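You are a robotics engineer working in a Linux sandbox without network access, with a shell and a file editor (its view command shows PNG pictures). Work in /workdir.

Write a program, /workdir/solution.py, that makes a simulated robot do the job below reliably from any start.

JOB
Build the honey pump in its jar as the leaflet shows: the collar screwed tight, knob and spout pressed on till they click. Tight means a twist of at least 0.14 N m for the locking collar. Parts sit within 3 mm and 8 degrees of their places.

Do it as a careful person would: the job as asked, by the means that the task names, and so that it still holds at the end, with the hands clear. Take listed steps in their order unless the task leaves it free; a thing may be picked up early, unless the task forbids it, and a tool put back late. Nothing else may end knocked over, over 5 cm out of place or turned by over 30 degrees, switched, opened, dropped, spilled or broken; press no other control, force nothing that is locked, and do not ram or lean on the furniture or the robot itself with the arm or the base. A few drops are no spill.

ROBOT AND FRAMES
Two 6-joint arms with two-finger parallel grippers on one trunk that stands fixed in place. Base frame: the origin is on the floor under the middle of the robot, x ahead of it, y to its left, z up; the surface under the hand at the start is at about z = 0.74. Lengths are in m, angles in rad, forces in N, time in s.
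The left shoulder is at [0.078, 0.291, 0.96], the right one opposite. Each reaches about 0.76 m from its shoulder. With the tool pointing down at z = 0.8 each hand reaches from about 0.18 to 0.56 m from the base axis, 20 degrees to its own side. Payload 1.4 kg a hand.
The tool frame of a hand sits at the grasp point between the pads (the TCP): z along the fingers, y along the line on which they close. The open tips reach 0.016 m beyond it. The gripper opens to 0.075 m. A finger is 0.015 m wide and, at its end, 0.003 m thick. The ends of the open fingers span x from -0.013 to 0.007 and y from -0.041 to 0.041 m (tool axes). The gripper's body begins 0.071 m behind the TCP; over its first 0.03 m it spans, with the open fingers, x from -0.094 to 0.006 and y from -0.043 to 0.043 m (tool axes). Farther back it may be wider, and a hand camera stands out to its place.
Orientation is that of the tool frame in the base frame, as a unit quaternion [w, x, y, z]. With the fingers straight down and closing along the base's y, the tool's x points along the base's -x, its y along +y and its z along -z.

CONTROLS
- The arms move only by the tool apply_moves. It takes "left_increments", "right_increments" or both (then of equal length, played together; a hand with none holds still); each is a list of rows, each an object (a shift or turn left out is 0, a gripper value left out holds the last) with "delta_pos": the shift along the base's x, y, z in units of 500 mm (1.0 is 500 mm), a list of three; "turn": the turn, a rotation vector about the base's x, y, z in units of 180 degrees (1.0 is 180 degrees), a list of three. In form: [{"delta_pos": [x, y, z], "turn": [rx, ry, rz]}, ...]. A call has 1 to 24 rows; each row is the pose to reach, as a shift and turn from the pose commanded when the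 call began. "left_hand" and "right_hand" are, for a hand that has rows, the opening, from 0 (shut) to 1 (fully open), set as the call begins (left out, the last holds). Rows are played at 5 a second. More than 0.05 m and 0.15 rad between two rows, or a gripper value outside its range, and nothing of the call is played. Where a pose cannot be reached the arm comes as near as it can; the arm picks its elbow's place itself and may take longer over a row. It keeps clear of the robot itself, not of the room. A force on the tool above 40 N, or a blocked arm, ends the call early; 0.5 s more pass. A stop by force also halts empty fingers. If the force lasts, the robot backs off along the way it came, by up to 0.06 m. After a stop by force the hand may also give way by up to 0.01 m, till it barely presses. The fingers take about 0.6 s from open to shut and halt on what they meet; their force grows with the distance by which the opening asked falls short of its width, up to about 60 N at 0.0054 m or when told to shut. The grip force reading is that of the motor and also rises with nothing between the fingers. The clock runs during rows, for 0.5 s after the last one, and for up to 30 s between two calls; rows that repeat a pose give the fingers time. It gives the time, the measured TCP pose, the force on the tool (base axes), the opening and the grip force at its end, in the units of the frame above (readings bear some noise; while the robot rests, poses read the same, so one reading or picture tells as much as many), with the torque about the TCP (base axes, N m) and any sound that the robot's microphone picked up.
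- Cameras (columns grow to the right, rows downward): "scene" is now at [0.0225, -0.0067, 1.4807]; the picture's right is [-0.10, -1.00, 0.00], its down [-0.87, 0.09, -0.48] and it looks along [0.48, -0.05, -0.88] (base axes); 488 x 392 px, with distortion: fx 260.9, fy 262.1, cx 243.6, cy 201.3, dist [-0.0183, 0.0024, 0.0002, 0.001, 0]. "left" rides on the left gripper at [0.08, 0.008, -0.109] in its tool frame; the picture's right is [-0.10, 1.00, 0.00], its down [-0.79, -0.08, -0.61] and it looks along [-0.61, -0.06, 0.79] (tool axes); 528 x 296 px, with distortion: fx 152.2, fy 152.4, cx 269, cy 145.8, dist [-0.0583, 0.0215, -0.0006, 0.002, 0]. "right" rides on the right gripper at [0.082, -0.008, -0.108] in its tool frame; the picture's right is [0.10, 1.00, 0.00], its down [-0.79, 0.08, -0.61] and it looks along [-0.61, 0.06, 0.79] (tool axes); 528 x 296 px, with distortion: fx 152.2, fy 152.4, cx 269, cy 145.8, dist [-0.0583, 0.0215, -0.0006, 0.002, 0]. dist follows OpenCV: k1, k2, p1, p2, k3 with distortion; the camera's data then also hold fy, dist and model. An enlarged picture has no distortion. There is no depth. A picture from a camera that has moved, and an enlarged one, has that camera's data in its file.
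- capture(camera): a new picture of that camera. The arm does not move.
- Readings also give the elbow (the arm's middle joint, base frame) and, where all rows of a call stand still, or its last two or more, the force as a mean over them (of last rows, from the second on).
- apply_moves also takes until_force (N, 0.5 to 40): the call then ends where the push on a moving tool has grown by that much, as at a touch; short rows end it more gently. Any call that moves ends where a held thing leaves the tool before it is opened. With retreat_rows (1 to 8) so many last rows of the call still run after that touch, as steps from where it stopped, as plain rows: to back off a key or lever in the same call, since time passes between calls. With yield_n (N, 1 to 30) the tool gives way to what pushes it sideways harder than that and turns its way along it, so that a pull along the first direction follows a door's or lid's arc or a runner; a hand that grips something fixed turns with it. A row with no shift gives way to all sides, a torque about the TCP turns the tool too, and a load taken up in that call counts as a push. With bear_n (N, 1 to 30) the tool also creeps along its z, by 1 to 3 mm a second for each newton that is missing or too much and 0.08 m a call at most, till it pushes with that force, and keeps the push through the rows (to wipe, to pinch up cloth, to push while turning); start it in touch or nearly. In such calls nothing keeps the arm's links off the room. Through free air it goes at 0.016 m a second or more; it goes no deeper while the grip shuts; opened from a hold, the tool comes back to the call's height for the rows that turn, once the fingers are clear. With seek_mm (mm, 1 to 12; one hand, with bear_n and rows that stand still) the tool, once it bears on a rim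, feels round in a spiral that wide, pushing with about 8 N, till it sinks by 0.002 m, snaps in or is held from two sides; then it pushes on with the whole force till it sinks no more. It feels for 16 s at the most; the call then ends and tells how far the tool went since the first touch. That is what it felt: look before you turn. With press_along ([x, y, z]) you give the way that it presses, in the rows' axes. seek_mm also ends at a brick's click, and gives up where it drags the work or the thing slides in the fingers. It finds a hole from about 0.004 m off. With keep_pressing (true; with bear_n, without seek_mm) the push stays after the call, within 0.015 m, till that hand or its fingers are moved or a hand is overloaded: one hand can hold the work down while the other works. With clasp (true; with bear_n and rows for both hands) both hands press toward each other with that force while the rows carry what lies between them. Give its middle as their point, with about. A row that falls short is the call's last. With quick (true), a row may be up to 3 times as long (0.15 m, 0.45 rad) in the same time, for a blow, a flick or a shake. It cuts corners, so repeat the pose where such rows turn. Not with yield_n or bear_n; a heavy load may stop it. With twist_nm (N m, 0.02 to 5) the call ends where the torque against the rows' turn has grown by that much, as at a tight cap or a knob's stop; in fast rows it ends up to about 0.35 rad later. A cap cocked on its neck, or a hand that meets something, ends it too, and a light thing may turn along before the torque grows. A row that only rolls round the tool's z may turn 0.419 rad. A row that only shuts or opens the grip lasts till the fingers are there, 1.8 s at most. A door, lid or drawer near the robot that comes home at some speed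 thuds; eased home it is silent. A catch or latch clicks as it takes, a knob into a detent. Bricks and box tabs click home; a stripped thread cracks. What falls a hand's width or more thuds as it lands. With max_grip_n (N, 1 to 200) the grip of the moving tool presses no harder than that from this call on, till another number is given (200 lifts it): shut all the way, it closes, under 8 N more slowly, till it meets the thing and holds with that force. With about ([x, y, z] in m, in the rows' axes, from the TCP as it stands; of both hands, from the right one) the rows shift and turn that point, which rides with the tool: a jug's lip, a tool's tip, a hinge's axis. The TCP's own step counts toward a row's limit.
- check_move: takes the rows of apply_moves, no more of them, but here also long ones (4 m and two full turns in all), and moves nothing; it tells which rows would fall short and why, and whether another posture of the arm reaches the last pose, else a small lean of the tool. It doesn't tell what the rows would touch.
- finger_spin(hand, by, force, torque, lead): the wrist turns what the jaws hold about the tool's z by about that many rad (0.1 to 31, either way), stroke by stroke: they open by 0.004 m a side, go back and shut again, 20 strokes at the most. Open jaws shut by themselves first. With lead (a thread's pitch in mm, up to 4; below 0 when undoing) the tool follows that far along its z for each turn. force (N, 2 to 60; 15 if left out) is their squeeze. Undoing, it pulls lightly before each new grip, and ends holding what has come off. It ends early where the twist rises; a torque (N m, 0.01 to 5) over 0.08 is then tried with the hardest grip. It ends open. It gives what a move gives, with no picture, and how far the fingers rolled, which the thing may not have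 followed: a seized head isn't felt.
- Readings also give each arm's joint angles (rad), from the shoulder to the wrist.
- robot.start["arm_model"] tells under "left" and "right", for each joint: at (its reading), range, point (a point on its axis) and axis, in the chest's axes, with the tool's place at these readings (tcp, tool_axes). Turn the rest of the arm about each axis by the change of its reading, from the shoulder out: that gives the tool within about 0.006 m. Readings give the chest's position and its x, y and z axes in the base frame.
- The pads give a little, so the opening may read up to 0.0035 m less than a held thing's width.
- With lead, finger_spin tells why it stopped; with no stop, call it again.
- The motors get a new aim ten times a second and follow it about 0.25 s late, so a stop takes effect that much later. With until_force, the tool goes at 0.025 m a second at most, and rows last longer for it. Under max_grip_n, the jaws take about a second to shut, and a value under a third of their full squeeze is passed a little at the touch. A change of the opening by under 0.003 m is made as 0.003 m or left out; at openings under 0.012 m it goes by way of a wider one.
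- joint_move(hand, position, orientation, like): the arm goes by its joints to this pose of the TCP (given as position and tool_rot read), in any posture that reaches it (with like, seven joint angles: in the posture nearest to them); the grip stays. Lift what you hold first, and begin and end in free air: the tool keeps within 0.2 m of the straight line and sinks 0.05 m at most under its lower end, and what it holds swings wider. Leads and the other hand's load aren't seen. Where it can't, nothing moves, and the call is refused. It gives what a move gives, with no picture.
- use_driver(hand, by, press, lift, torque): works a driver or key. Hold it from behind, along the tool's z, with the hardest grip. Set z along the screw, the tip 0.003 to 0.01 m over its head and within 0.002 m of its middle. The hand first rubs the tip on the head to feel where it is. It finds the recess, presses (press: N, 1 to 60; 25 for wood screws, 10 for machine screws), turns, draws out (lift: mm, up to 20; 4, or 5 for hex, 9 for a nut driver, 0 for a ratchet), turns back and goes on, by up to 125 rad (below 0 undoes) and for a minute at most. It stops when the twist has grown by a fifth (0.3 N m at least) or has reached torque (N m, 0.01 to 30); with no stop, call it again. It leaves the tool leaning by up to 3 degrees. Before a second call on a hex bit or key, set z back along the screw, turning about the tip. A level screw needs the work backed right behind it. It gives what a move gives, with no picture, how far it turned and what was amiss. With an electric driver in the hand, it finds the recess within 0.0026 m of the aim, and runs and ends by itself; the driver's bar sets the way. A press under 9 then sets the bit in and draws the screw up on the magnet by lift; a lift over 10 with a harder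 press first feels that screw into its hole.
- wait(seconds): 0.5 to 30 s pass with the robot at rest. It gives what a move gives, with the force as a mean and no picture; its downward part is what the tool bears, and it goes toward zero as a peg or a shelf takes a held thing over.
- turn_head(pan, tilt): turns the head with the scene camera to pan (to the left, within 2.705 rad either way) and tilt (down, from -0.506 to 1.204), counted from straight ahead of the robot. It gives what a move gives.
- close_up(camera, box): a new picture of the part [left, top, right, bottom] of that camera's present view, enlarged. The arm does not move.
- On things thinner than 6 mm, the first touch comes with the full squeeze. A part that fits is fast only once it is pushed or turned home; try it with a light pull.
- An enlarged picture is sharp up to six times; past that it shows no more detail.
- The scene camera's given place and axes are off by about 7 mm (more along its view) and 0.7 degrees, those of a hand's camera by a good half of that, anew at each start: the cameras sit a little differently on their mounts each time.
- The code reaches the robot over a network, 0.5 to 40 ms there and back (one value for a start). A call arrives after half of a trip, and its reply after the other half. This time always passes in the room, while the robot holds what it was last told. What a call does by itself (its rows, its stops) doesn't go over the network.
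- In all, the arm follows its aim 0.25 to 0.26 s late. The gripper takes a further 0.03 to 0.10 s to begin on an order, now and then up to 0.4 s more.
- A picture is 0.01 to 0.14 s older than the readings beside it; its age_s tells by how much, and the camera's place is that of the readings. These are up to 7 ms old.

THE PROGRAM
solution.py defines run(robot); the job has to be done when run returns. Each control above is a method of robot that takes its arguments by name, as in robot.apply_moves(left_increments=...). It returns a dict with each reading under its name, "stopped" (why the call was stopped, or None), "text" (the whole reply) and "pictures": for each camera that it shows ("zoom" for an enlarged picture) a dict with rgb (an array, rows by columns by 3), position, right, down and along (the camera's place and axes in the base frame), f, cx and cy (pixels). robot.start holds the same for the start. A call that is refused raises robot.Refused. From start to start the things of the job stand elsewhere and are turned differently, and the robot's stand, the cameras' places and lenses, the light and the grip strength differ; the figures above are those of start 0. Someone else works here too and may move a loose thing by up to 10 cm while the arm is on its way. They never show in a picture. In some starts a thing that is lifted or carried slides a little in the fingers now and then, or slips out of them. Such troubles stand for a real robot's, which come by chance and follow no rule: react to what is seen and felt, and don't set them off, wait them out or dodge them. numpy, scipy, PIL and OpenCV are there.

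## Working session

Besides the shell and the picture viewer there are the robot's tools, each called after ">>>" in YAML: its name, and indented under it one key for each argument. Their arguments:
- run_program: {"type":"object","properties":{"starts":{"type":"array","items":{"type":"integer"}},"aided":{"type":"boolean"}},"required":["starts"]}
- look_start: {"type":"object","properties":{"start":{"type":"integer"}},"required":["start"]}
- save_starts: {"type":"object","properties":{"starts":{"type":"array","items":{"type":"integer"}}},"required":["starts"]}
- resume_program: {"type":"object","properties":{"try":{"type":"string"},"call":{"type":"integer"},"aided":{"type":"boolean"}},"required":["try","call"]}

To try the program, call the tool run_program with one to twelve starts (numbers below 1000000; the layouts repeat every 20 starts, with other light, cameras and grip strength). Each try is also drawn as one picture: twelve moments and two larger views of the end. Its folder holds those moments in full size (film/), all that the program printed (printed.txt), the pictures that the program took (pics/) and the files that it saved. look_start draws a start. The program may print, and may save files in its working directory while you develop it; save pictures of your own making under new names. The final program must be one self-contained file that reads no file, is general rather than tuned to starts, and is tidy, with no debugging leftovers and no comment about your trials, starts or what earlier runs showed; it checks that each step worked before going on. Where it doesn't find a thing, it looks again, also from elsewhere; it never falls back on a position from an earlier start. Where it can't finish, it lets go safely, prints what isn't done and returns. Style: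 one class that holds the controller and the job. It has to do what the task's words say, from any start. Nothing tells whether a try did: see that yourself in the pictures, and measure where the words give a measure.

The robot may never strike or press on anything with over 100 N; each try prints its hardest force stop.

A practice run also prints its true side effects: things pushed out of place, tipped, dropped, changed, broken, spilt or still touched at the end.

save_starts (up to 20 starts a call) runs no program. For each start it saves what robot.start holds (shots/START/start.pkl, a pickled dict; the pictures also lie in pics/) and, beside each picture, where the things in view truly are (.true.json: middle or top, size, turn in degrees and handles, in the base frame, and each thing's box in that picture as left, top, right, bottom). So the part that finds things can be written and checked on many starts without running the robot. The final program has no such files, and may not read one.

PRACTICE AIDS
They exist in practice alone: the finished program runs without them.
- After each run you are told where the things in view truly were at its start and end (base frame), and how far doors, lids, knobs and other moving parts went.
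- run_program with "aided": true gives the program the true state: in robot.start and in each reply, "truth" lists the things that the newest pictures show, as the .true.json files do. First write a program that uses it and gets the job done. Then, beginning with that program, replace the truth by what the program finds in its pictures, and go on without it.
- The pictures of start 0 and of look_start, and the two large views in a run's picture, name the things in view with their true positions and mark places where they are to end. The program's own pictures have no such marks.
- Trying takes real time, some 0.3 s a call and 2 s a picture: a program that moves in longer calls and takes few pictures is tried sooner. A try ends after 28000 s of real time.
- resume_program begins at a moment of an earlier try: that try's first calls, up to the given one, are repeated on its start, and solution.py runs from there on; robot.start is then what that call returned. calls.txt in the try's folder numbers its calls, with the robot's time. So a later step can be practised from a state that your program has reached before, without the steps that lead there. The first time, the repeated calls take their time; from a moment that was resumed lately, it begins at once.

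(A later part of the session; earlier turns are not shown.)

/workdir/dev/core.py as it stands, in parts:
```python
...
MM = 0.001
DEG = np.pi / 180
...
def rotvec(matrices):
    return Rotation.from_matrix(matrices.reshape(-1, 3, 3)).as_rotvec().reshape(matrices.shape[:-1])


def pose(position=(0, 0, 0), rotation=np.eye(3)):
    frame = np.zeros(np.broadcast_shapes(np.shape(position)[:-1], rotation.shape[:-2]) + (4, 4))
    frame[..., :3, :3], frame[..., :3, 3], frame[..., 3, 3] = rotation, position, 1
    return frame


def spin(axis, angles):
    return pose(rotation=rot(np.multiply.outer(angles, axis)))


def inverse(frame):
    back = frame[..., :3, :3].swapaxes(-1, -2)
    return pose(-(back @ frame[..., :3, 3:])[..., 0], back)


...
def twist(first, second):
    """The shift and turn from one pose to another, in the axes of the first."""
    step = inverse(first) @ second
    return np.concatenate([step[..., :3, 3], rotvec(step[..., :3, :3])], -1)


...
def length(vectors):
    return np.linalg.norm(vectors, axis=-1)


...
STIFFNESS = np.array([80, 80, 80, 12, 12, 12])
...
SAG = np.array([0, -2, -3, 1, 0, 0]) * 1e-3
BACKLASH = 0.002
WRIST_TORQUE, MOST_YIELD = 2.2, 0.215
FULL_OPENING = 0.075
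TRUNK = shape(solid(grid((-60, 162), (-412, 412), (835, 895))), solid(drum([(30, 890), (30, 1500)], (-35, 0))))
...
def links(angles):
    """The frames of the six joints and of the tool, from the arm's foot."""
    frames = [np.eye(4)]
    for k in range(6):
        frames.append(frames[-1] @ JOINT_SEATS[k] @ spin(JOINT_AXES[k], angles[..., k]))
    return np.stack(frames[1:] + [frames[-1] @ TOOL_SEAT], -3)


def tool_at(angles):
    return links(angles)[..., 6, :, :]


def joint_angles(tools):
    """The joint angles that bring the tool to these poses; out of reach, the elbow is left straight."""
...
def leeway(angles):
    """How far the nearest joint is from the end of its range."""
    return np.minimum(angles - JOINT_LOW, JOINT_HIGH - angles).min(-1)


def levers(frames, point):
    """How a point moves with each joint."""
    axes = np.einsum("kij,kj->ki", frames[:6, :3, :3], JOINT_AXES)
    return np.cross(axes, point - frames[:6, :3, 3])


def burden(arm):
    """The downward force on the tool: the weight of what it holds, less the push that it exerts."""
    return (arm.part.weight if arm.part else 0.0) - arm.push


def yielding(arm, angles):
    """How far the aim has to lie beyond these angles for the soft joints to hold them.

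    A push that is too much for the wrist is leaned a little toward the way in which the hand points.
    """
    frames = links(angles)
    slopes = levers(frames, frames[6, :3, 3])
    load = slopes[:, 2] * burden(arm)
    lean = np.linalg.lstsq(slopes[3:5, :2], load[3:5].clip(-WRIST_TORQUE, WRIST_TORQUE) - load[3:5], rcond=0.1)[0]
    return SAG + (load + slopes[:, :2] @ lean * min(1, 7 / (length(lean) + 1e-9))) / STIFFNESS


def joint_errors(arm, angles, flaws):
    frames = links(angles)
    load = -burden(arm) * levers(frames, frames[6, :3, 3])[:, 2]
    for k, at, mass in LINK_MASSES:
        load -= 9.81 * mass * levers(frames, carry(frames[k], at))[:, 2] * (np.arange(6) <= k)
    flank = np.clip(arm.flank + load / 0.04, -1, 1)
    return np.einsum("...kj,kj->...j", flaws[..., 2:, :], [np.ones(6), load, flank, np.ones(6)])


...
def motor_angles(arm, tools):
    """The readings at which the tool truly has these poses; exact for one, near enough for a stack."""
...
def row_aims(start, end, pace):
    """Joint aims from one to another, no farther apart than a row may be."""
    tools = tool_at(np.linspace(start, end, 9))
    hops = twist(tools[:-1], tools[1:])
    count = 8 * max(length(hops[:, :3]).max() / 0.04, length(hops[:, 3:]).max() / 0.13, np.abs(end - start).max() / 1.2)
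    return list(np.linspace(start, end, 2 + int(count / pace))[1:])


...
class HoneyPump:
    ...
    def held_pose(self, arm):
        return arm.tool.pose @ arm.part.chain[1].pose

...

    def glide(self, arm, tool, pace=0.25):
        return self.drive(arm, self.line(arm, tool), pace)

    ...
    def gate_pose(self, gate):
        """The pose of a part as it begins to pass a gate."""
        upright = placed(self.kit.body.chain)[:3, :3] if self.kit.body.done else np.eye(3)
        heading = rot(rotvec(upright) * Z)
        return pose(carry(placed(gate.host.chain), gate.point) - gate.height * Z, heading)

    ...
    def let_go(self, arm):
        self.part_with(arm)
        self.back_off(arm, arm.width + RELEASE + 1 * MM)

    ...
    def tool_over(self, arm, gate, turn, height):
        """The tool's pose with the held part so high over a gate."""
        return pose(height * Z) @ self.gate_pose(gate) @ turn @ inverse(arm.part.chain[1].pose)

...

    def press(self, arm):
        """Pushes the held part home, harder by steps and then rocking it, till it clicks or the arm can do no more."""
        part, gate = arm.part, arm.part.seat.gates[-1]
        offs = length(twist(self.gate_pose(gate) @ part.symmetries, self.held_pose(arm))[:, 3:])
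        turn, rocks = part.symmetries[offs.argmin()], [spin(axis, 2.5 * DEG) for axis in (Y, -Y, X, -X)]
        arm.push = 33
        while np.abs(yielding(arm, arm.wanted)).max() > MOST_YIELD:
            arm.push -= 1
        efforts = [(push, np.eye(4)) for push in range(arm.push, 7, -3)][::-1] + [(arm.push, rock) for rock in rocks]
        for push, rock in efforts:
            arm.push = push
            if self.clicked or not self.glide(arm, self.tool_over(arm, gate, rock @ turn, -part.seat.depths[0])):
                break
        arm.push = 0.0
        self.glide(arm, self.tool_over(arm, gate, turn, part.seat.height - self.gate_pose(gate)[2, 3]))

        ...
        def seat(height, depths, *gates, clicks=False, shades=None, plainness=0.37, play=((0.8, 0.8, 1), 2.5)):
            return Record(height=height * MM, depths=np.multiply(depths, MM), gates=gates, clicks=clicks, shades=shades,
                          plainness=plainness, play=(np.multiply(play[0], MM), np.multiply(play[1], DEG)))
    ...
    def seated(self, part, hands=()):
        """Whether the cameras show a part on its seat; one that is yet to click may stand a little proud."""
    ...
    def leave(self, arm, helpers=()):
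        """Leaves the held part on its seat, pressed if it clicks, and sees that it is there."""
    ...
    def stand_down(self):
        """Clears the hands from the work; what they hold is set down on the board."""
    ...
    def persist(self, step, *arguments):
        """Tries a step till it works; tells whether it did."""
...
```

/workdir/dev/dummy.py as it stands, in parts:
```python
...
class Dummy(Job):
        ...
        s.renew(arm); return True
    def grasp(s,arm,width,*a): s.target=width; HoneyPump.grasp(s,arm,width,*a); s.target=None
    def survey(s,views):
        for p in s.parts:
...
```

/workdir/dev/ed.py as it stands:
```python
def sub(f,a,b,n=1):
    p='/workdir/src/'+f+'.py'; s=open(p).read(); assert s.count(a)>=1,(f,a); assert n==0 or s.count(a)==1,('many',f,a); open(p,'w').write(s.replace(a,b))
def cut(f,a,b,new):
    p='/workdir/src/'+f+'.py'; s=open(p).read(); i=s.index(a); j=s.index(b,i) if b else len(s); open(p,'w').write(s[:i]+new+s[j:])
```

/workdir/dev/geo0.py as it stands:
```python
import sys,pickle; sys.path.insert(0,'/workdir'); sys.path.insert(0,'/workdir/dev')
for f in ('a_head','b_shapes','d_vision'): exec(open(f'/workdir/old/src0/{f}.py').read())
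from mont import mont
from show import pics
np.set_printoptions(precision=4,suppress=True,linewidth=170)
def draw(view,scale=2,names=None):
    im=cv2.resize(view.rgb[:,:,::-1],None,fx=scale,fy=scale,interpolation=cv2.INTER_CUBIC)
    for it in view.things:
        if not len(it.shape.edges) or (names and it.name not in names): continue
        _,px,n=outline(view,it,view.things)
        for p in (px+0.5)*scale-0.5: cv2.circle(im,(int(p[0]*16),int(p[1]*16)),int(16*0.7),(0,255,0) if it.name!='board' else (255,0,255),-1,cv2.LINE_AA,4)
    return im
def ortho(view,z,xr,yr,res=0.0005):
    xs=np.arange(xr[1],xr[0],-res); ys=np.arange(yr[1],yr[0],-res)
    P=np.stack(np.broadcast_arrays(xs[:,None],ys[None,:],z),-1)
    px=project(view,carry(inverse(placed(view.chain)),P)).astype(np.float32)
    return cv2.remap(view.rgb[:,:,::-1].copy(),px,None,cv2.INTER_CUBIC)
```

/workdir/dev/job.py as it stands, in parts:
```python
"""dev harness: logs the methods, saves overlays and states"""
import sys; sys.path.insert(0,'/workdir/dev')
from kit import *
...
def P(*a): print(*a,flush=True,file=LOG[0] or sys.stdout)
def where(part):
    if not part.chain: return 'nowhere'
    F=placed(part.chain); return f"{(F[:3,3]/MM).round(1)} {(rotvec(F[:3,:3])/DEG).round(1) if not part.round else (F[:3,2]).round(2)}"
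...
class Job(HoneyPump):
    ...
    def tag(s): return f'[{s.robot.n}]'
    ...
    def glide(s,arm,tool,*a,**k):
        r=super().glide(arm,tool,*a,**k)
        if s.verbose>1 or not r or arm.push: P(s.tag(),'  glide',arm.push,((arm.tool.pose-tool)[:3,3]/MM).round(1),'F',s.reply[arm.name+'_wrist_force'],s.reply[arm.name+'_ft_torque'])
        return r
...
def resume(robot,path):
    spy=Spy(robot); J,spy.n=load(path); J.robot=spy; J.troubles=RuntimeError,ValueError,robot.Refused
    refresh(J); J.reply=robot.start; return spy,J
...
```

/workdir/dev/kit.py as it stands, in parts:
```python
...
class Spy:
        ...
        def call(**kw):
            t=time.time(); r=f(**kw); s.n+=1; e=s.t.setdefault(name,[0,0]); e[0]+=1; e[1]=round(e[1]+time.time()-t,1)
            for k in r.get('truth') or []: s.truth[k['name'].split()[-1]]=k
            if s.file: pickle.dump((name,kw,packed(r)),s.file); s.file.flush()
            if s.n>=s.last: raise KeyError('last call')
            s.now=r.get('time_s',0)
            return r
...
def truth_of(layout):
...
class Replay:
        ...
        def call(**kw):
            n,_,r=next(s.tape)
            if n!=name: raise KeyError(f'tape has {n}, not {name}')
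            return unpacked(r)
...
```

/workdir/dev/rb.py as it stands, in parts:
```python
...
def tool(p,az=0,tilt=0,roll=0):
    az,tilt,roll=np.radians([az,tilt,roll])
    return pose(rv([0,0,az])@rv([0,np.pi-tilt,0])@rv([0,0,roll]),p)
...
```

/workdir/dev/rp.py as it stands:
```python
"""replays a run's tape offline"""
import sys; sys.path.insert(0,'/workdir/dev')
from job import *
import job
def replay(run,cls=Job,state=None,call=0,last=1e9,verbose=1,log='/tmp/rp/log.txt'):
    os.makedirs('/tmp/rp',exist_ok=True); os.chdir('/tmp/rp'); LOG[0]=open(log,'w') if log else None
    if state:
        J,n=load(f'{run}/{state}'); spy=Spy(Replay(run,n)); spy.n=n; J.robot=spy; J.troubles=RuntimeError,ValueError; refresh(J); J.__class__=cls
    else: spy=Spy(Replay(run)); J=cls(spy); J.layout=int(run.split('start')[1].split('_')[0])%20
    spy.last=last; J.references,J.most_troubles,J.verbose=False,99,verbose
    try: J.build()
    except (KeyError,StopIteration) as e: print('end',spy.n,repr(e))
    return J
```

```bash
cd /workdir/dev && export OMP_NUM_THREADS=1 OPENBLAS_NUM_THREADS=1 && cat > /tmp/t7.py <<'E'
import sys; sys.path.insert(0,'/workdir/dev')
from rp import *
import job
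job.save_state=lambda *a: None
np.set_printoptions(precision=3,suppress=True,linewidth=200)
class C(Job):
    def shot(s,*a,**k): pass
    def send(s,arm,aims,**o):
        s.pre=arm.angles; s.push=arm.push; s.aims=aims; s.arm=arm; s.first=True
        return super().send(arm,aims,**o)
    def take(s,reply):
        super().take(reply)
        if getattr(s,'first',0) and s.push>5:
            arm=s.arm; blk=bool(reply['stopped']); ref=s.pre if blk else arm.angles; aim=s.aims[-1]
            tw=twist(tool_at(ref),tool_at(aim))
            print(run[9:],s.robot.n,'BLK' if blk else 'ok ',s.push,(aim-ref).round(3),'pre',(aim-s.pre)[3:5].round(3),'mm %.0f rot %.2f'%(length(tw[:3])/MM,length(tw[3:])),'F',reply[arm.name+'_wrist_force'],'q5 %.1f'%ref[4],'SNAP'*('snap' in reply['text']),flush=True)
        s.first=False
for run in sys.argv[1:]:
    replay(run,C,'ring',log='/tmp/rp/log%s.txt'%run,last=1120 if '137' in run else 1e9)
E
(python3 /tmp/t7.py 060_start137 060_start125 060_start100 060_start126 > /tmp/o1.txt 2>&1 & python3 /tmp/t7.py 060_start122 060_start101 060_start133 060_start124 > /tmp/o2.txt 2>&1; wait); cat /tmp/o1.txt /tmp/o2.txt | sed 's/  */ /g; s/\[ /[/g; s/ \]/]/g' | awk '{for(i=1;i<=NF;i++) if($i=="mm" && $(i+1)>=80) print}'
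```

```text
137 988 ok 9 [0.004 0.09 0.031 0.134 -0.012 -0.004] pre [0.126 -0.016] mm 87 rot 0.26 F [-3.9, -1.6, 11.6] q5 0.1 
137 989 BLK 12 [0.004 0.114 0.046 0.167 -0.013 -0.004] pre [0.167 -0.013] mm 111 rot 0.33 F [0.2, 0.0, 1.9] q5 0.1 
137 1013 BLK 11 [0.007 0.097 0.069 0.162 -0.017 -0.009] pre [0.162 -0.017] mm 117 rot 0.33 F [-0.6, -0.8, 2.2] q5 0.1 
137 1052 BLK 11 [0.006 0.099 0.061 0.154 0.028 -0.005] pre [0.154 0.028] mm 110 rot 0.32 F [-0.7, 1.1, 0.7] q5 -0.4 
137 1083 BLK 9 [0.002 0.091 0.011 0.194 -0.033 -0.013] pre [0.194 -0.033] mm 98 rot 0.29 F [-0.8, -0.7, -0.3] q5 0.4 
137 1115 BLK 9 [-0.001 0.084 0.032 0.194 0.013 -0.] pre [0.194 0.013] mm 107 rot 0.31 F [-0.4, 1.0, 1.2] q5 -0.2 
125 758 ok 12 [-0.006 0.097 0.041 0.1 0.029 0.004] pre [0.107 0.029] mm 80 rot 0.24 F [-3.8, 1.2, 13.3] q5 -0.2 
125 759 ok 15 [0.002 0.117 0.053 0.118 0.034 0.005] pre [0.123 0.035] mm 97 rot 0.29 F [-3.2, 0.4, 15.2] q5 -0.2 SNAP
125 847 ok 12 [0.003 0.098 0.041 0.11 -0.106 -0.003] pre [0.11 -0.104] mm 93 rot 0.27 F [0.3, -1.1, 12.1] q5 1.1 
125 848 ok 15 [0.006 0.117 0.054 0.134 -0.132 -0.001] pre [0.135 -0.13] mm 114 rot 0.33 F [-0.5, -2.1, 14.8] q5 1.1 
125 849 BLK 18 [0.006 0.14 0.092 0.158 -0.157 -0.002] pre [0.158 -0.157] mm 146 rot 0.42 F [0.5, -0.3, -0.6] q5 1.1 
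125 896 ok 11 [-0.002 0.085 0.041 0.174 -0.019 0.001] pre [0.161 -0.019] mm 94 rot 0.30 F [0.6, 0.2, 10.2] q5 1.0 
125 897 BLK 14 [0.004 0.107 0.051 0.211 -0.027 0.] pre [0.211 -0.027] mm 117 rot 0.37 F [-0.7, -0.3, 0.6] q5 1.0 
125 930 ok 13 [-0.001 0.097 0.051 0.13 -0.109 -0.007] pre [0.126 -0.103] mm 100 rot 0.29 F [1.0, -0.7, 14.1] q5 1.1 
125 931 BLK 16 [-0.001 0.12 0.063 0.155 -0.134 -0.007] pre [0.155 -0.134] mm 122 rot 0.36 F [-0.6, 0.5, 1.7] q5 1.1 SNAP
100 794 ok 14 [0.005 0.082 0.042 0.073 -0.191 -0.001] pre [0.07 -0.191] mm 81 rot 0.27 F [1.1, -1.4, 14.4] q5 0.9 
100 795 ok 17 [0.024 0.095 0.054 0.085 -0.207 -0.] pre [0.09 -0.205] mm 94 rot 0.31 F [-0.3, -3.4, 16.2] q5 0.9 
100 796 ok 20 [0.038 0.106 0.076 0.118 -0.235 -0.001] pre [0.1 -0.229] mm 114 rot 0.38 F [4.5, -7.6, 19.7] q5 0.9 SNAP
126 917 ok 16 [0.004 0.099 0.049 0.054 -0.184 0.002] pre [0.06 -0.183] mm 88 rot 0.27 F [-0.1, -1.0, 15.5] q5 1.1 
126 918 ok 19 [0.018 0.113 0.073 0.07 -0.21 0.006] pre [0.063 -0.198] mm 106 rot 0.33 F [0.9, -4.4, 18.4] q5 1.2 SNAP
122 1067 ok 11 [-0.003 0.095 0.038 0.142 0.033 -0.] pre [0.136 0.033] mm 89 rot 0.28 F [0.7, -0.1, 14.2] q5 -0.3 
122 1068 ok 14 [-0.004 0.111 0.06 0.157 0.038 0.002] pre [0.172 0.04] mm 108 rot 0.33 F [-3.4, 1.5, 14.2] q5 -0.3 
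122 1069 ok 17 [-0.003 0.131 0.074 0.185 0.044 0.005] pre [0.185 0.046] mm 127 rot 0.39 F [0.2, 0.3, 18.3] q5 -0.3 SNAP
122 1212 ok 12 [0.006 0.092 0.05 0.098 -0.116 -0.013] pre [0.096 -0.115] mm 91 rot 0.26 F [-1.6, -2.7, 11.8] q5 1.1 
122 1213 ok 15 [0.007 0.107 0.07 0.118 -0.155 -0.012] pre [0.123 -0.143] mm 113 rot 0.32 F [1.7, -1.9, 15.1] q5 1.1 
122 1214 BLK 18 [-0.002 0.129 0.107 0.142 -0.182 -0.013] pre [0.142 -0.182] mm 144 rot 0.41 F [0.0, 0.0, 0.0] q5 1.1 
122 1246 ok 12 [-0.002 0.093 0.042 0.162 -0.036 -0.008] pre [0.171 -0.026] mm 101 rot 0.30 F [-2.5, 1.4, 12.5] q5 0.5 
122 1247 BLK 15 [-0.002 0.115 0.057 0.198 -0.047 -0.007] pre [0.198 -0.047] mm 125 rot 0.37 F [0.7, -1.0, -0.3] q5 0.5 SNAP
101 906 ok 12 [0.004 0.093 0.041 0.118 0.037 0.007] pre [0.122 0.036] mm 84 rot 0.25 F [-2.2, -1.2, 12.1] q5 -0.3 
101 907 ok 15 [0.003 0.11 0.057 0.139 0.046 0.007] pre [0.145 0.046] mm 101 rot 0.31 F [-0.3, -1.5, 14.8] q5 -0.3 SNAP
101 993 ok 15 [0.008 0.103 0.045 0.046 -0.191 0.009] pre [0.048 -0.191] mm 94 rot 0.28 F [-1.8, -0.3, 14.4] q5 1.2 
101 994 ok 18 [0.009 0.12 0.056 0.057 -0.213 0.007] pre [0.054 -0.209] mm 109 rot 0.32 F [0.0, -2.0, 17.5] q5 1.2 
101 995 ok 21 [0.043 0.137 0.079 0.064 -0.224 0.026] pre [0.064 -0.215] mm 126 rot 0.38 F [1.7, -7.2, 21.3] q5 1.2 SNAP
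133 867 ok 18 [-0.001 0.11 0.08 0.104 0.002 0.003] pre [0.106 0.005] mm 91 rot 0.29 F [-0.4, 1.9, 19.4] q5 -0.1 SNAP
133 952 ok 16 [0.022 0.086 0.043 -0.047 -0.226 -0.003] pre [-0.041 -0.224] mm 82 rot 0.25 F [0.3, -2.3, 17.0] q5 1.0 
133 953 ok 19 [0.043 0.097 0.057 -0.06 -0.258 -0.003] pre [-0.055 -0.257] mm 95 rot 0.29 F [-3.2, -5.9, 20.0] q5 1.0 
133 954 ok 19 [0.042 0.09 0.046 -0.06 -0.257 0.01] pre [0.011 -0.262] mm 90 rot 0.28 F [-2.4, -5.4, 16.0] q5 1.0 SNAP
124 766 ok 18 [0. 0.115 0.058 0.087 -0.017 -0.] pre [0.087 -0.02] mm 82 rot 0.26 F [-0.3, -0.1, 19.2] q5 0.2 SNAP
```

```bash
cd /workdir/dev && export OMP_NUM_THREADS=1 OPENBLAS_NUM_THREADS=1 && python3 - <<'E'
s=open('/tmp/t7.py').read()
s=s.replace("s.pre=arm.angles;","s.pre=arm.angles; s.pretool=arm.tool.pose;")
s=s.replace("""            print(run[9:]""","""            o=np.array(truth_of(s.layout)['jar']['centre'])*(1,1,0)+(0,0,.754); true=inverse(arm.shoulder)@pose(o)@(s.pretool if blk else arm.tool.pose)
            t2=twist(true,tool_at(aim)); jl=aim-joint_angles(true)
            print(run[9:],s.robot.n,arm.name[0],'BLK' if blk else 'ok ',s.push,jl.round(3),'TRUE %.0f rot %.2f'%(length(t2[:3])/MM,length(t2[3:])),((tool_at(aim)-true)[:3,3]/MM).round(),'mm %.0f'%(length(tw[:3])/MM),'Fz',reply[arm.name+'_wrist_force'][2],'SNAP'*('snap' in reply['text']),flush=True)
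            if 0: print(run[9:]""")
open('/tmp/t8.py','w').write(s)
E
(python3 /tmp/t8.py 060_start137 060_start125 060_start100 060_start126 > /tmp/o1.txt 2>&1 & python3 /tmp/t8.py 060_start122 060_start101 060_start133 060_start124 > /tmp/o2.txt 2>&1; wait); cat /tmp/o1.txt /tmp/o2.txt | sed 's/  */ /g; s/\[ /[/g; s/ \]/]/g' | awk '{for(i=1;i<=NF;i++) if($i=="mm" && $(i+1)>=85) print}'
```

```text
137 988 r ok 9 [-0.001 0.183 -0.107 0.251 -0.008 -0.034] TRUE 100 rot 0.33 [-37. -19. -91.] mm 87 Fz 11.6 
137 989 r BLK 12 [-0.001 0.207 -0.092 0.284 -0.009 -0.034] TRUE 124 rot 0.40 [-50. -24. -110.] mm 111 Fz 1.9 
137 1013 r BLK 11 [0.003 0.174 -0.04 0.262 -0.012 -0.038] TRUE 129 rot 0.39 [-54. -23. -115.] mm 117 Fz 2.2 
137 1052 r BLK 11 [-0.004 0.183 -0.063 0.263 0.04 -0.035] TRUE 122 rot 0.40 [-49. -23. -110.] mm 110 Fz 0.7 
137 1083 r BLK 9 [0.001 0.148 -0.078 0.283 -0.028 -0.04] TRUE 106 rot 0.34 [-32. -15. -100.] mm 98 Fz -0.3 
137 1115 r BLK 9 [-0.014 0.135 -0.053 0.284 0.022 -0.027] TRUE 117 rot 0.37 [-31. -21. -111.] mm 107 Fz 1.2 
125 759 l ok 15 [0. 0.219 -0.094 0.249 0.084 -0.128] TRUE 110 rot 0.43 [-44. 25. -97.] mm 97 Fz 15.2 SNAP
125 847 r ok 12 [-0.005 0.077 0.097 0.054 -0.071 0.031] TRUE 94 rot 0.27 [-33. -23. -85.] mm 93 Fz 12.1 
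125 848 r ok 15 [-0.002 0.098 0.11 0.079 -0.097 0.031] TRUE 116 rot 0.33 [-43. -29. -104.] mm 114 Fz 14.8 
125 849 r BLK 18 [-0.002 0.121 0.147 0.103 -0.122 0.03] TRUE 148 rot 0.42 [-61. -39. -129.] mm 146 Fz -0.6 
125 896 r ok 11 [-0.013 0.08 0.066 0.147 0.008 0.027] TRUE 98 rot 0.32 [-40. -21. -87.] mm 94 Fz 10.2 
125 897 r BLK 14 [-0.007 0.101 0.076 0.185 0.001 0.026] TRUE 121 rot 0.38 [-52. -23. -107.] mm 117 Fz 0.6 
125 930 r ok 13 [-0.014 0.078 0.101 0.082 -0.075 0.023] TRUE 101 rot 0.29 [-36. -30. -90.] mm 100 Fz 14.1 
125 931 r BLK 16 [-0.014 0.101 0.113 0.107 -0.099 0.022] TRUE 123 rot 0.36 [-45. -37. -109.] mm 122 Fz 1.7 SNAP
100 795 r ok 17 [0.053 0.071 0.117 -0.01 -0.257 0.047] TRUE 102 rot 0.33 [-43. -7. -92.] mm 94 Fz 16.2 
100 796 r ok 20 [0.066 0.083 0.143 0.023 -0.286 0.047] TRUE 124 rot 0.40 [-63. -10. -107.] mm 114 Fz 19.7 SNAP
126 917 r ok 16 [0.016 0.11 0.042 0.048 -0.219 0.029] TRUE 94 rot 0.31 [-33. -21. -85.] mm 88 Fz 15.5 
126 918 r ok 19 [0.031 0.125 0.07 0.063 -0.246 0.034] TRUE 114 rot 0.37 [-50. -20. -100.] mm 106 Fz 18.4 SNAP
122 1067 l ok 11 [-0.004 0.1 0.035 0.143 0.022 -0.035] TRUE 91 rot 0.29 [-44. 20. -77.] mm 89 Fz 14.2 
122 1068 l ok 14 [-0.004 0.117 0.057 0.16 0.028 -0.032] TRUE 110 rot 0.34 [-55. 26. -92.] mm 108 Fz 14.2 
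122 1069 l ok 17 [-0.003 0.138 0.074 0.191 0.034 -0.03] TRUE 132 rot 0.41 [-68. 33. -108.] mm 127 Fz 18.3 SNAP
122 1212 r ok 12 [0.022 0.101 0.051 0.081 -0.156 0.007] TRUE 98 rot 0.28 [-31. -14. -92.] mm 91 Fz 11.8 
122 1213 r ok 15 [0.022 0.118 0.071 0.101 -0.196 0.009] TRUE 120 rot 0.35 [-40. -22. -111.] mm 113 Fz 15.1 
122 1214 r BLK 18 [0.012 0.141 0.108 0.125 -0.223 0.008] TRUE 151 rot 0.44 [-56. -35. -135.] mm 144 Fz 0.0 
122 1246 l ok 12 [0.003 0.099 0.032 0.18 -0.06 -0.05] TRUE 103 rot 0.30 [-48. 26. -87.] mm 101 Fz 12.5 
122 1247 l BLK 15 [0.003 0.121 0.046 0.217 -0.071 -0.05] TRUE 127 rot 0.37 [-62. 35. -105.] mm 125 Fz -0.3 SNAP
101 907 r ok 15 [0.002 0.136 0.022 0.164 0.062 -0.025] TRUE 104 rot 0.34 [-51. -18. -89.] mm 101 Fz 14.8 SNAP
101 993 r ok 15 [0.008 0.093 0.078 0.001 -0.195 -0.004] TRUE 96 rot 0.26 [-28. -20. -89.] mm 94 Fz 14.4 
101 994 r ok 18 [0.011 0.111 0.089 0.012 -0.219 -0.005] TRUE 112 rot 0.30 [-37. -22. -103.] mm 109 Fz 17.5 
101 995 r ok 21 [0.046 0.129 0.116 0.017 -0.232 0.015] TRUE 131 rot 0.36 [-57. -9. -118.] mm 126 Fz 21.3 SNAP
133 867 r ok 18 [0.005 0.1 0.107 0.07 -0.001 -0.017] TRUE 91 rot 0.28 [-53. -14. -73.] mm 91 Fz 19.4 SNAP
133 953 r ok 19 [0.052 0.074 0.124 -0.134 -0.292 -0.03] TRUE 109 rot 0.31 [-43. 6. -100.] mm 95 Fz 20.0 
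133 954 r ok 19 [0.051 0.065 0.117 -0.136 -0.29 -0.017] TRUE 103 rot 0.31 [-39. 5. -95.] mm 90 Fz 16.0 SNAP
```

```bash
cd /workdir/dev && export OMP_NUM_THREADS=1 OPENBLAS_NUM_THREADS=1 && cat > /tmp/t9.py <<'E'
import sys; sys.path.insert(0,'/workdir/dev')
from rp import *
import job
real=job.save_state
job.save_state=lambda *a: None
class C(Job):
    def shot(s,*a,**k): pass
    def press(s,arm):
        s.__class__=Job; real(s,'/workdir/runs/060_start137/knob_on'); print('saved',s.robot.n); raise KeyError('done')
replay('060_start137',C,'ring')
E
python3 /tmp/t9.py
cat > ../solution.py <<'E'
import sys; sys.path.insert(0,'/workdir/dev')
from job import *
def run(robot):
    spy,J=resume(robot,'060_start137/knob_on'); arm=J.arms[1]; part=arm.part; gate=part.seat.gates[-1]
    offs=length(twist(J.gate_pose(gate)@part.symmetries,J.held_pose(arm))[:,3:]); turn=part.symmetries[offs.argmin()]
    tool=J.tool_over(arm,gate,turn,-part.seat.depths[0]); q=motor_angles(arm,tool)
    def show(t): r=J.reply; print(t,r['time_s'],r['stopped'],'SNAP'*J.clicked,r['right_wrist_force'],r['right_ft_torque'],((arm.tool.pose-tool)[:3,3]/MM).round(1),(rotvec(arm.tool.pose[:3,:3]@tool[:3,:3].T)/DEG).round(1))
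    def aim(push): arm.push=push; return q+yielding(arm,q)
    for top,per in (14,0.25),(14,1),(16,4),(19,4),(22,4),(25,4):
        arm.push=7; J.glide(arm,tool); show('pre')
        aims=[aim(p) for p in [*np.arange(7+per,top,per),top]]; aims+=[aims[-1]]*(4 if per>=1 else 0)
        print('ramp',top,per,len(aims),[round(length((tool_at(a)-tool_at(q))[:3,3])/MM) for a in aims])
        J.send(arm,aims); show('post')
        if J.clicked: break
    arm.push=0; J.glide(arm,tool); J.let_go(arm); print(J.seated(part,[arm]),where(part))
E
```

```text
saved 987
end 987 KeyError('done')
```

>>> resume_program:
  try: "060_start137"
  call: 987

```text
start 137: the program ran to its end; ended at 1409 s after 23 calls; force stops 0; side effects: none; picture: runs/061_start137/film.png
truly, at the start (base frame, m): pump body middle [0.635, 0.134, 0.81], turned -19.0 degrees; valve ball middle [0.49, 0.12, 0.768], turned -90.0 degrees; valve ball middle [0.49, 0.03, 0.768], turned -90.0 degrees; pump spring middle [0.507, 0.088, 0.781], turned -6.0 degrees; pump plunger middle [0.431, 0.158, 0.782], turned -89.0 degrees; jar lid middle [0.68, -0.29, 0.768], turned 137.0 degrees; portion ring middle [0.502, -0.236, 0.759], turned 96.0 degrees; locking collar middle [0.715, -0.143, 0.767], turned -151.0 degrees; pump knob middle [0.472, -0.036, 0.766], turned -31.0 degrees; pump spout middle [0.41, -0.193, 0.75], turned 171.0 degrees; green staff t-shirt middle [0.6, -0.505, 0.784], its own corners (two of the hem, then the upper outer ends) [[0.504, -0.523, 0.742], [0.615, -0.489, 0.741], [0.506, -0.603, 0.749], [0.524, -0.443, 0.741]], the middle of its top edge [0.706, -0.535, 0.746], 12% lying open
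truly, at the end (base frame, m): pump body middle [0.615, -0.084, 0.814], turned -91.0 degrees; pump spring middle [0.616, -0.065, 0.809], turned -11.0 degrees; pump plunger middle [0.616, -0.065, 0.879], turned -121.0 degrees; jar lid middle [0.616, -0.085, 0.858], turned -90.0 degrees; portion ring middle [0.616, -0.065, 0.88], turned 126.0 degrees; locking collar middle [0.616, -0.064, 0.861], turned -134.0 degrees; pump knob middle [0.616, -0.065, 0.924], turned -45.0 degrees; pump spout middle [0.41, -0.193, 0.75], turned 171.0 degrees; honey jar middle [0.615, -0.085, 0.799], turned -90.0 degrees; pump board middle [0.585, -0.085, 0.77], turned -90.0 degrees; pump leaflet middle [0.921, -0.155, 0.873], turned -98.0 degrees
[988]   glide 7 [1.8 0.6 3.9] F [-0.9, -0.6, 10.0] [0.0, 0.1, -0.01]
pre 1375.8 None  [-0.9, -0.6, 10.0] [0.0, 0.1, -0.01] [1.8 0.6 3.9] [ 0.5 -1.   0.1]
ramp 14 0.25 28 [56, 58, 60, 62, 64, 66, 68, 70, 71, 73, 75, 77, 79, 81, 83, 85, 87, 89, 91, 93, 95, 96, 98, 100, 102, 104, 106, 108]
[990] !! ['stopped in row 4 (right hand): the arm was blocked; the commanded pose is now the measured one'] 
post 1383.8 None  [0.2, -0.6, 0.9] [-0.01, 0.03, -0.02] [2.8 2.2 2.8] [ 0.9 -1.1  0.2]
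[992]   glide 7 [1.7 1.3 4.2] F [-2.1, -1.3, 7.5] [0.05, 0.05, -0.01]
pre 1385.1 None  [-2.1, -1.3, 7.5] [0.05, 0.05, -0.01] [1.7 1.3 4.2] [ 0.6 -0.6  0.2]
ramp 14 1 11 [62, 70, 77, 85, 93, 100, 108, 108, 108, 108, 108]
[993] !! ['stopped in row 11 (right hand): the arm was blocked; the commanded pose is now the measured one'] 
post 1389.1 None  [0.2, 0.2, 1.2] [-0.04, 0.03, -0.02] [3.  1.9 3. ] [ 0.7 -0.9  0.1]
[995]   glide 7 [1.8 1.2 4. ] F [-2.4, -0.5, 6.8] [0.05, 0.02, -0.01]
pre 1391.3 None  [-2.4, -0.5, 6.8] [0.05, 0.02, -0.01] [1.8 1.2 4. ] [ 0.4 -0.4  0.1]
ramp 16 4 7 [85, 115, 123, 123, 123, 123, 123]
[996] !! ['stopped in row 7 (right hand): the arm was blocked; the commanded pose is now the measured one'] 
post 1394.5 None  [-0.4, 0.7, -0.2] [0.02, 0.02, 0.01] [3.3 2.2 3. ] [ 0.6 -0.7  0. ]
[998]   glide 7 [2.3 1.3 3.4] F [-1.1, -1.3, 10.1] [0.06, 0.07, -0.01]
pre 1395.6 None  [-1.1, -1.3, 10.1] [0.06, 0.07, -0.01] [2.3 1.3 3.4] [ 0.5 -0.8  0. ]
ramp 19 4 7 [85, 115, 140, 140, 140, 140, 140]
[999] !! ['stopped in row 7 (right hand): the arm was blocked; the commanded pose is now the measured one'] 
post 1398.8 None  [-1.1, -1.0, 0.0] [-0.01, 0.01, 0.0] [4.5 2.7 3.4] [ 0.8 -1.5  0. ]
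[1001]   glide 7 [2.4 1.5 4.2] F [-0.2, 0.5, 7.4] [0.05, 0.02, -0.02]
pre 1400.1 None  [-0.2, 0.5, 7.4] [0.05, 0.02, -0.02] [2.4 1.5 4.2] [ 0.4 -0.8 -0. ]
ramp 22 4 8 [85, 115, 140, 154, 154, 154, 154, 154]
[1002] !! ['heard: snap', 'stopped in row 8 (right hand): the arm was blocked; the commanded pose is now the measured one'] 
post 1403.5 None SNAP [-2.6, -0.3, 0.9] [0.05, 0.06, 0.02] [3.3 2.8 1.1] [ 0.7 -0.9  0.2]
[1010] watch knob 0.73 [  0.6  20.  158. ] [0.03 0.02 1.  ] [0.74 0.7 ]
True [  0.6  20.  158. ] [0.03 0.02 1.  ]
```

```bash
cd /workdir/dev && export OMP_NUM_THREADS=1 OPENBLAS_NUM_THREADS=1
cp -r ../src /tmp/src060 && cp core.py /tmp/core060.py && cat > /tmp/e4.py <<'E'
import sys; sys.path.insert(0,'/workdir/dev')
from ed import sub, cut
cut('e_arm','def yielding(arm, angles):','def joint_errors','''def yielding(arm, angles):
    """How far the aim has to lie beyond these angles for the soft joints to hold them."""
    frames = links(angles)
    return SAG + levers(frames, frames[6, :3, 3])[:, 2] * burden(arm) / STIFFNESS


''')
sub('e_arm','WRIST_TORQUE, MOST_YIELD = 2.2, 0.215\n','')
cut('k_handle','    def press(self, arm):',None,'''    def shove(self, arm, tool, force):
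        """A short push straight down with the tool at a pose; it eases off within the same call."""
        self.glide(arm, tool)
        light, arm.push = arm.push, force
        rows = row_aims(arm.aim, arm.wanted + yielding(arm, arm.wanted), 0.8)
        arm.push = light
        return self.send(arm, rows + rows[-1:] * 2 + rows[::-1] + [arm.aim])

    def press(self, arm):
        """Pushes the held part home, harder by steps and then rocking it, till it clicks."""
        part, gate = arm.part, arm.part.seat.gates[-1]
        offs = length(twist(self.gate_pose(gate) @ part.symmetries, self.held_pose(arm))[:, 3:])
        turn, rocks = part.symmetries[offs.argmin()], [spin(axis, 2.5 * DEG) for axis in (Y, -Y, X, -X)]
        arm.push = 3.0
        for force, rock in [(force, np.eye(4)) for force in range(13, 32, 3)] + [(31, rock) for rock in rocks]:
            if self.clicked or not self.shove(arm, self.tool_over(arm, gate, rock @ turn, -part.seat.depths[0]), force):
                break
        arm.push = 0.0
        self.glide(arm, self.tool_over(arm, gate, turn, part.seat.height - self.gate_pose(gate)[2, 3]))
''')
E
python3 /tmp/e4.py && cd .. && python3 build.py && tail -c 600 src/k_handle.py && head -3 src/l_job.py && python3 - <<'E'
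s=open('/workdir/dev/job.py').read()
s=s.replace("    def grasp(s,arm,width,*a):\n        s.widths=[]","""    def shove(s,arm,tool,force):
        r=super().shove(arm,tool,force); P(s.tag(),'  shove',force,r,((arm.tool.pose-tool)[:3,3]/MM).round(1),(rotvec(arm.tool.pose[:3,:3]@tool[:3,:3].T)/DEG).round(1),'F',s.reply[arm.name+'_wrist_force']); return r
    def grasp(s,arm,width,*a):\n        s.widths=[]""")
open('/workdir/dev/job.py','w').write(s)
s=open('/workdir/dev/dummy.py').read()
a=s.index("    def press(s,arm):"); b=s.index("    def glide(")
s=s[:a]+"""    def press(s,arm):
        q=arm.wanted; f=links(q); arm.push=31; aim=q+yielding(arm,q)
        P('   press lever %.0f aim leeway %.2f rows %d'%(length((f[6]-f[3])[:2,3])/MM,leeway(aim),len(row_aims(q,aim,.8))),q.round(2),aim.round(2)); arm.push=0; s.clicked=True
"""+s[b:]
open('/workdir/dev/dummy.py','w').write(s)
E
cat > solution.py <<'E'
import sys; sys.path.insert(0,'/workdir/dev')
from job import *
def run(robot):
    LOG[0]=open('log.txt','w')
    spy,J=resume(robot,'060_start137/knob_on'); arm=J.arms[1]; part=arm.part
    J.leave(arm,[J.arms[0]]); part.done=J.clicked
    J.most_troubles=3; J.persist(J.install,J.kit.spout); J.stand_down()
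E
```

```text
2116 lines; longest 123
 offs = length(twist(self.gate_pose(gate) @ part.symmetries, self.held_pose(arm))[:, 3:])
        turn, rocks = part.symmetries[offs.argmin()], [spin(axis, 2.5 * DEG) for axis in (Y, -Y, X, -X)]
        arm.push = 3.0
        for force, rock in [(force, np.eye(4)) for force in range(13, 32, 3)] + [(31, rock) for rock in rocks]:
            if self.clicked or not self.shove(arm, self.tool_over(arm, gate, rock @ turn, -part.seat.depths[0]), force):
                break
        arm.push = 0.0
        self.glide(arm, self.tool_over(arm, gate, turn, part.seat.height - self.gate_pose(gate)[2, 3]))

    # ---- the job
```

>>> resume_program:
  try: "060_start137"
  call: 987

```text
start 137: the program ran to its end; ended at 1534 s after 117 calls; force stops 0; side effects: none; picture: runs/062_start137/film.png
truly, at the start (base frame, m): pump body middle [0.635, 0.134, 0.81], turned -19.0 degrees; valve ball middle [0.49, 0.12, 0.768], turned -90.0 degrees; valve ball middle [0.49, 0.03, 0.768], turned -90.0 degrees; pump spring middle [0.507, 0.088, 0.781], turned -6.0 degrees; pump plunger middle [0.431, 0.158, 0.782], turned -89.0 degrees; jar lid middle [0.68, -0.29, 0.768], turned 137.0 degrees; portion ring middle [0.502, -0.236, 0.759], turned 96.0 degrees; locking collar middle [0.715, -0.143, 0.767], turned -151.0 degrees; pump knob middle [0.472, -0.036, 0.766], turned -31.0 degrees; pump spout middle [0.41, -0.193, 0.75], turned 171.0 degrees; green staff t-shirt middle [0.6, -0.505, 0.784], its own corners (two of the hem, then the upper outer ends) [[0.504, -0.523, 0.742], [0.615, -0.489, 0.741], [0.506, -0.603, 0.749], [0.524, -0.443, 0.741]], the middle of its top edge [0.706, -0.535, 0.746], 12% lying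 open
truly, at the end (base frame, m): pump body middle [0.615, -0.085, 0.814], turned -91.0 degrees; pump plunger middle [0.615, -0.065, 0.879], turned -119.0 degrees; jar lid middle [0.616, -0.085, 0.858], turned -91.0 degrees; portion ring middle [0.616, -0.065, 0.88], turned 125.0 degrees; locking collar middle [0.615, -0.065, 0.861], turned -133.0 degrees; pump knob middle [0.615, -0.065, 0.924], turned -44.0 degrees; pump spout middle [0.578, -0.109, 0.876], turned -93.0 degrees; green staff t-shirt middle [0.6, -0.505, 0.784], its own corners (two of the hem, then the upper outer ends) [[0.504, -0.523, 0.742], [0.615, -0.489, 0.741], [0.506, -0.603, 0.749], [0.524, -0.443, 0.741]], the middle of its top edge [0.706, -0.535, 0.746], 12% lying open
```

```bash
cd /workdir && ./lg $(ls runs | tail -1) 0 9999 170
```

```text
[988] glide 3.0 [1.5 0.5 2.8] F [-0.8, -0.2, 4.7] [0.02, 0.05, -0.02]
[989] shove 13 True [1.8 0.7 3.] [0.6 -1. 0.1] F [-0.7, -0.4, 5.9]
[990] glide 3.0 [0.9 0.9 2.5] F [-1.8, 0.2, 4.1] [0.02, 0.01, 0.0]
[991] shove 16 True [1.6 1.7 3.] [0.6 -0.8 0.4] F [0.3, -1.6, 7.8]
[992] glide 3.0 [1.7 1.4 2.6] F [-1.5, -1.5, 5.6] [0.07, -0.01, 0.04]
[993] shove 19 True [2.8 1.2 2.8] [0.8 -1.1 0.3] F [-1.1, 0.9, 7.0]
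[994] glide 3.0 [2.7 1.2 2.6] F [-3.1, -0.9, 5.9] [0.05, 0.0, -0.01]
[995] !! ['heard: snap'] 
[995] shove 22 True [1.6 0.9 1.1] [0.7 -0.2 0.4] F [-4.0, -1.6, 3.6]
[1004] watch knob 0.63 [0.7 20.2 158.2] [0.04 0.01 1.] [0.74 0.5 0.64]
[1013] confirm spout right 0.14 agree 0.60 2.6/-3 [-0.5 0. 0.4 -0.1 0.6 -0.2]
[1013] plan spout right [13.15 4.94] w 25.0 tilt 24 head -51 at [-204.9 -147.9 -1.9] [-70. 38.6 -63.2] 6s
[1018] confirm spout right 0.18 agree 0.53 2.9/-3 [0.3 -0. -0.3 -0. 0.3 -0.1]
[1022] grasp 25.0 -> [24.2 23.4] 50N
[1027] measure spout slip [-1.9 -0.3 1.2 -2.3 2.7 -1.3] at [-202.8 -147.4 41.7] [51.6 21.9] agree [0.7 0.65]
[1031] put spout right tilt 85 head 71 17.0 cost 6.0
[1040] measure spout slip [0.8 0.7 -1.1 2.7 -0.4 0.6] at [-0.3 -29.2 148.] [0.6 -0.7] agree [0.66 0.53 0.54] host [-0.1 0.5 4.3] [-0.1 -0.1 -1.6]
[1043] line_up 2 [0.9 -2.4 -0.2] -> [0.3 -0.4 -0.2]
[1049] measure spout slip [-0.2 -0.6 0.3 -2.1 0.4 -0.3] at [-1.2 -24.8 128.7] [-0. 0.4] agree [0.67 0.47 0.38] host [-0.3 1. 4.3] [-0.1 -0.1 -1.9]
[1051] !! ['the right tool went since the first touch: [-0.0011, -0.0002, -0.0114]', 'stopped in row 2 (right hand): it sank and bears again, or is held from two sides; t
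[1053] in, offset [2.5 -0.8 -14.1] helpers 1
[1054] glide 3.0 [1.8 -1.1 3.1] F [0.6, 0.7, 5.1] [0.07, 0.04, -0.01]
[1055] shove 13 True [2. -1.2 3.5] [-0. -1.5 -0.2] F [0.2, 0.4, 5.8]
[1056] glide 3.0 [2.1 -1.2 3.2] F [-1.4, 0.3, 5.4] [0.09, 0.0, -0.05]
[1057] shove 16 True [2.4 -1.2 3.3] [0.1 -1.3 -0.3] F [-0.5, -0.6, 4.7]
[1058] glide 3.0 [2.3 -1.2 2.8] F [-0.9, 0.2, 6.2] [0.04, 0.01, 0.0]
[1059] shove 19 True [2.2 -0.9 3.] [0.3 -0.7 -0.3] F [0.8, -0.9, 4.8]
[1060] glide 3.0 [2. -0.8 2.8] F [0.7, 0.9, 4.8] [0.11, 0.02, -0.03]
[1061] shove 22 True [1.4 -1. 2.8] [0.3 -1.7 -0.1] F [0.9, -0.4, 4.6]
[1062] glide 3.0 [1.7 -1. 2.9] F [0.4, 0.3, 4.9] [0.05, 0.0, -0.04]
[1063] shove 25 True [1.8 -1.1 3.1] [0.5 -1.2 -0.2] F [0.8, -1.3, 5.0]
[1064] glide 3.0 [1.8 -0.7 2.7] F [0.5, -0.9, 4.7] [0.08, 0.0, 0.0]
[1065] shove 28 True [1.9 -0.5 3.1] [0.5 -1.6 -0.] F [1.9, -1.1, 5.2]
[1066] glide 3.0 [2. -0.5 2.7] F [0.8, -0.7, 4.4] [0.1, -0.03, -0.02]
[1067] !! ['stopped in row 8 (right hand): the arm was blocked (hand on something outside); the commanded pose is now the measured one'] 
[1068] shove 31 False [0. -0.5 3.1] [0.5 -2.5 -0.2] F [1.6, 0.3, -0.3]
[1077] watch spout 0.58 [-0.4 -25.9 109.9] [2.3 -3.3 -2.8] [0.59 0.57 0.56]
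[1077] plan spout right [4.35 0.8] w 10.6 tilt 48 head -1 at [-0.4 -25.9 109.9] [2.3 -3.3 -2.8] 0s
[1084] watch spout 0.63 [-0.7 -26.2 109.5] [0.6 -3.2 -3.4] [0.6 0.67]
[1088] line_up 2 [-0.7 3.5 1.] -> [-0.4 -0.3 -0.6]
[1090] grasp 10.6 -> [11.7 10.9] 53N
[1091] glide 3.0 [0.9 -1.1 3.2] F [-1.1, 0.5, 5.0] [0.03, -0.06, 0.0]
[1092] shove 13 True [1.3 -1. 2.6] [0. 0. -0.1] F [-4.1, -1.2, 4.2]
[1093] glide 3.0 [1.4 -1. 2.9] F [-2.9, -0.3, 3.6] [0.02, -0.06, -0.01]
[1094] !! ['heard: snap'] 
[1094] shove 16 True [1.5 -1.2 2.1] [0.2 -0.4 0.] F [-2.0, 0.1, 4.1]
[1101] watch spout 0.64 [-0.5 -25.9 108.6] [-0.4 -0.7 -3.6] [0.59 0.69]
[1101] DONE install_spout t=1527
```

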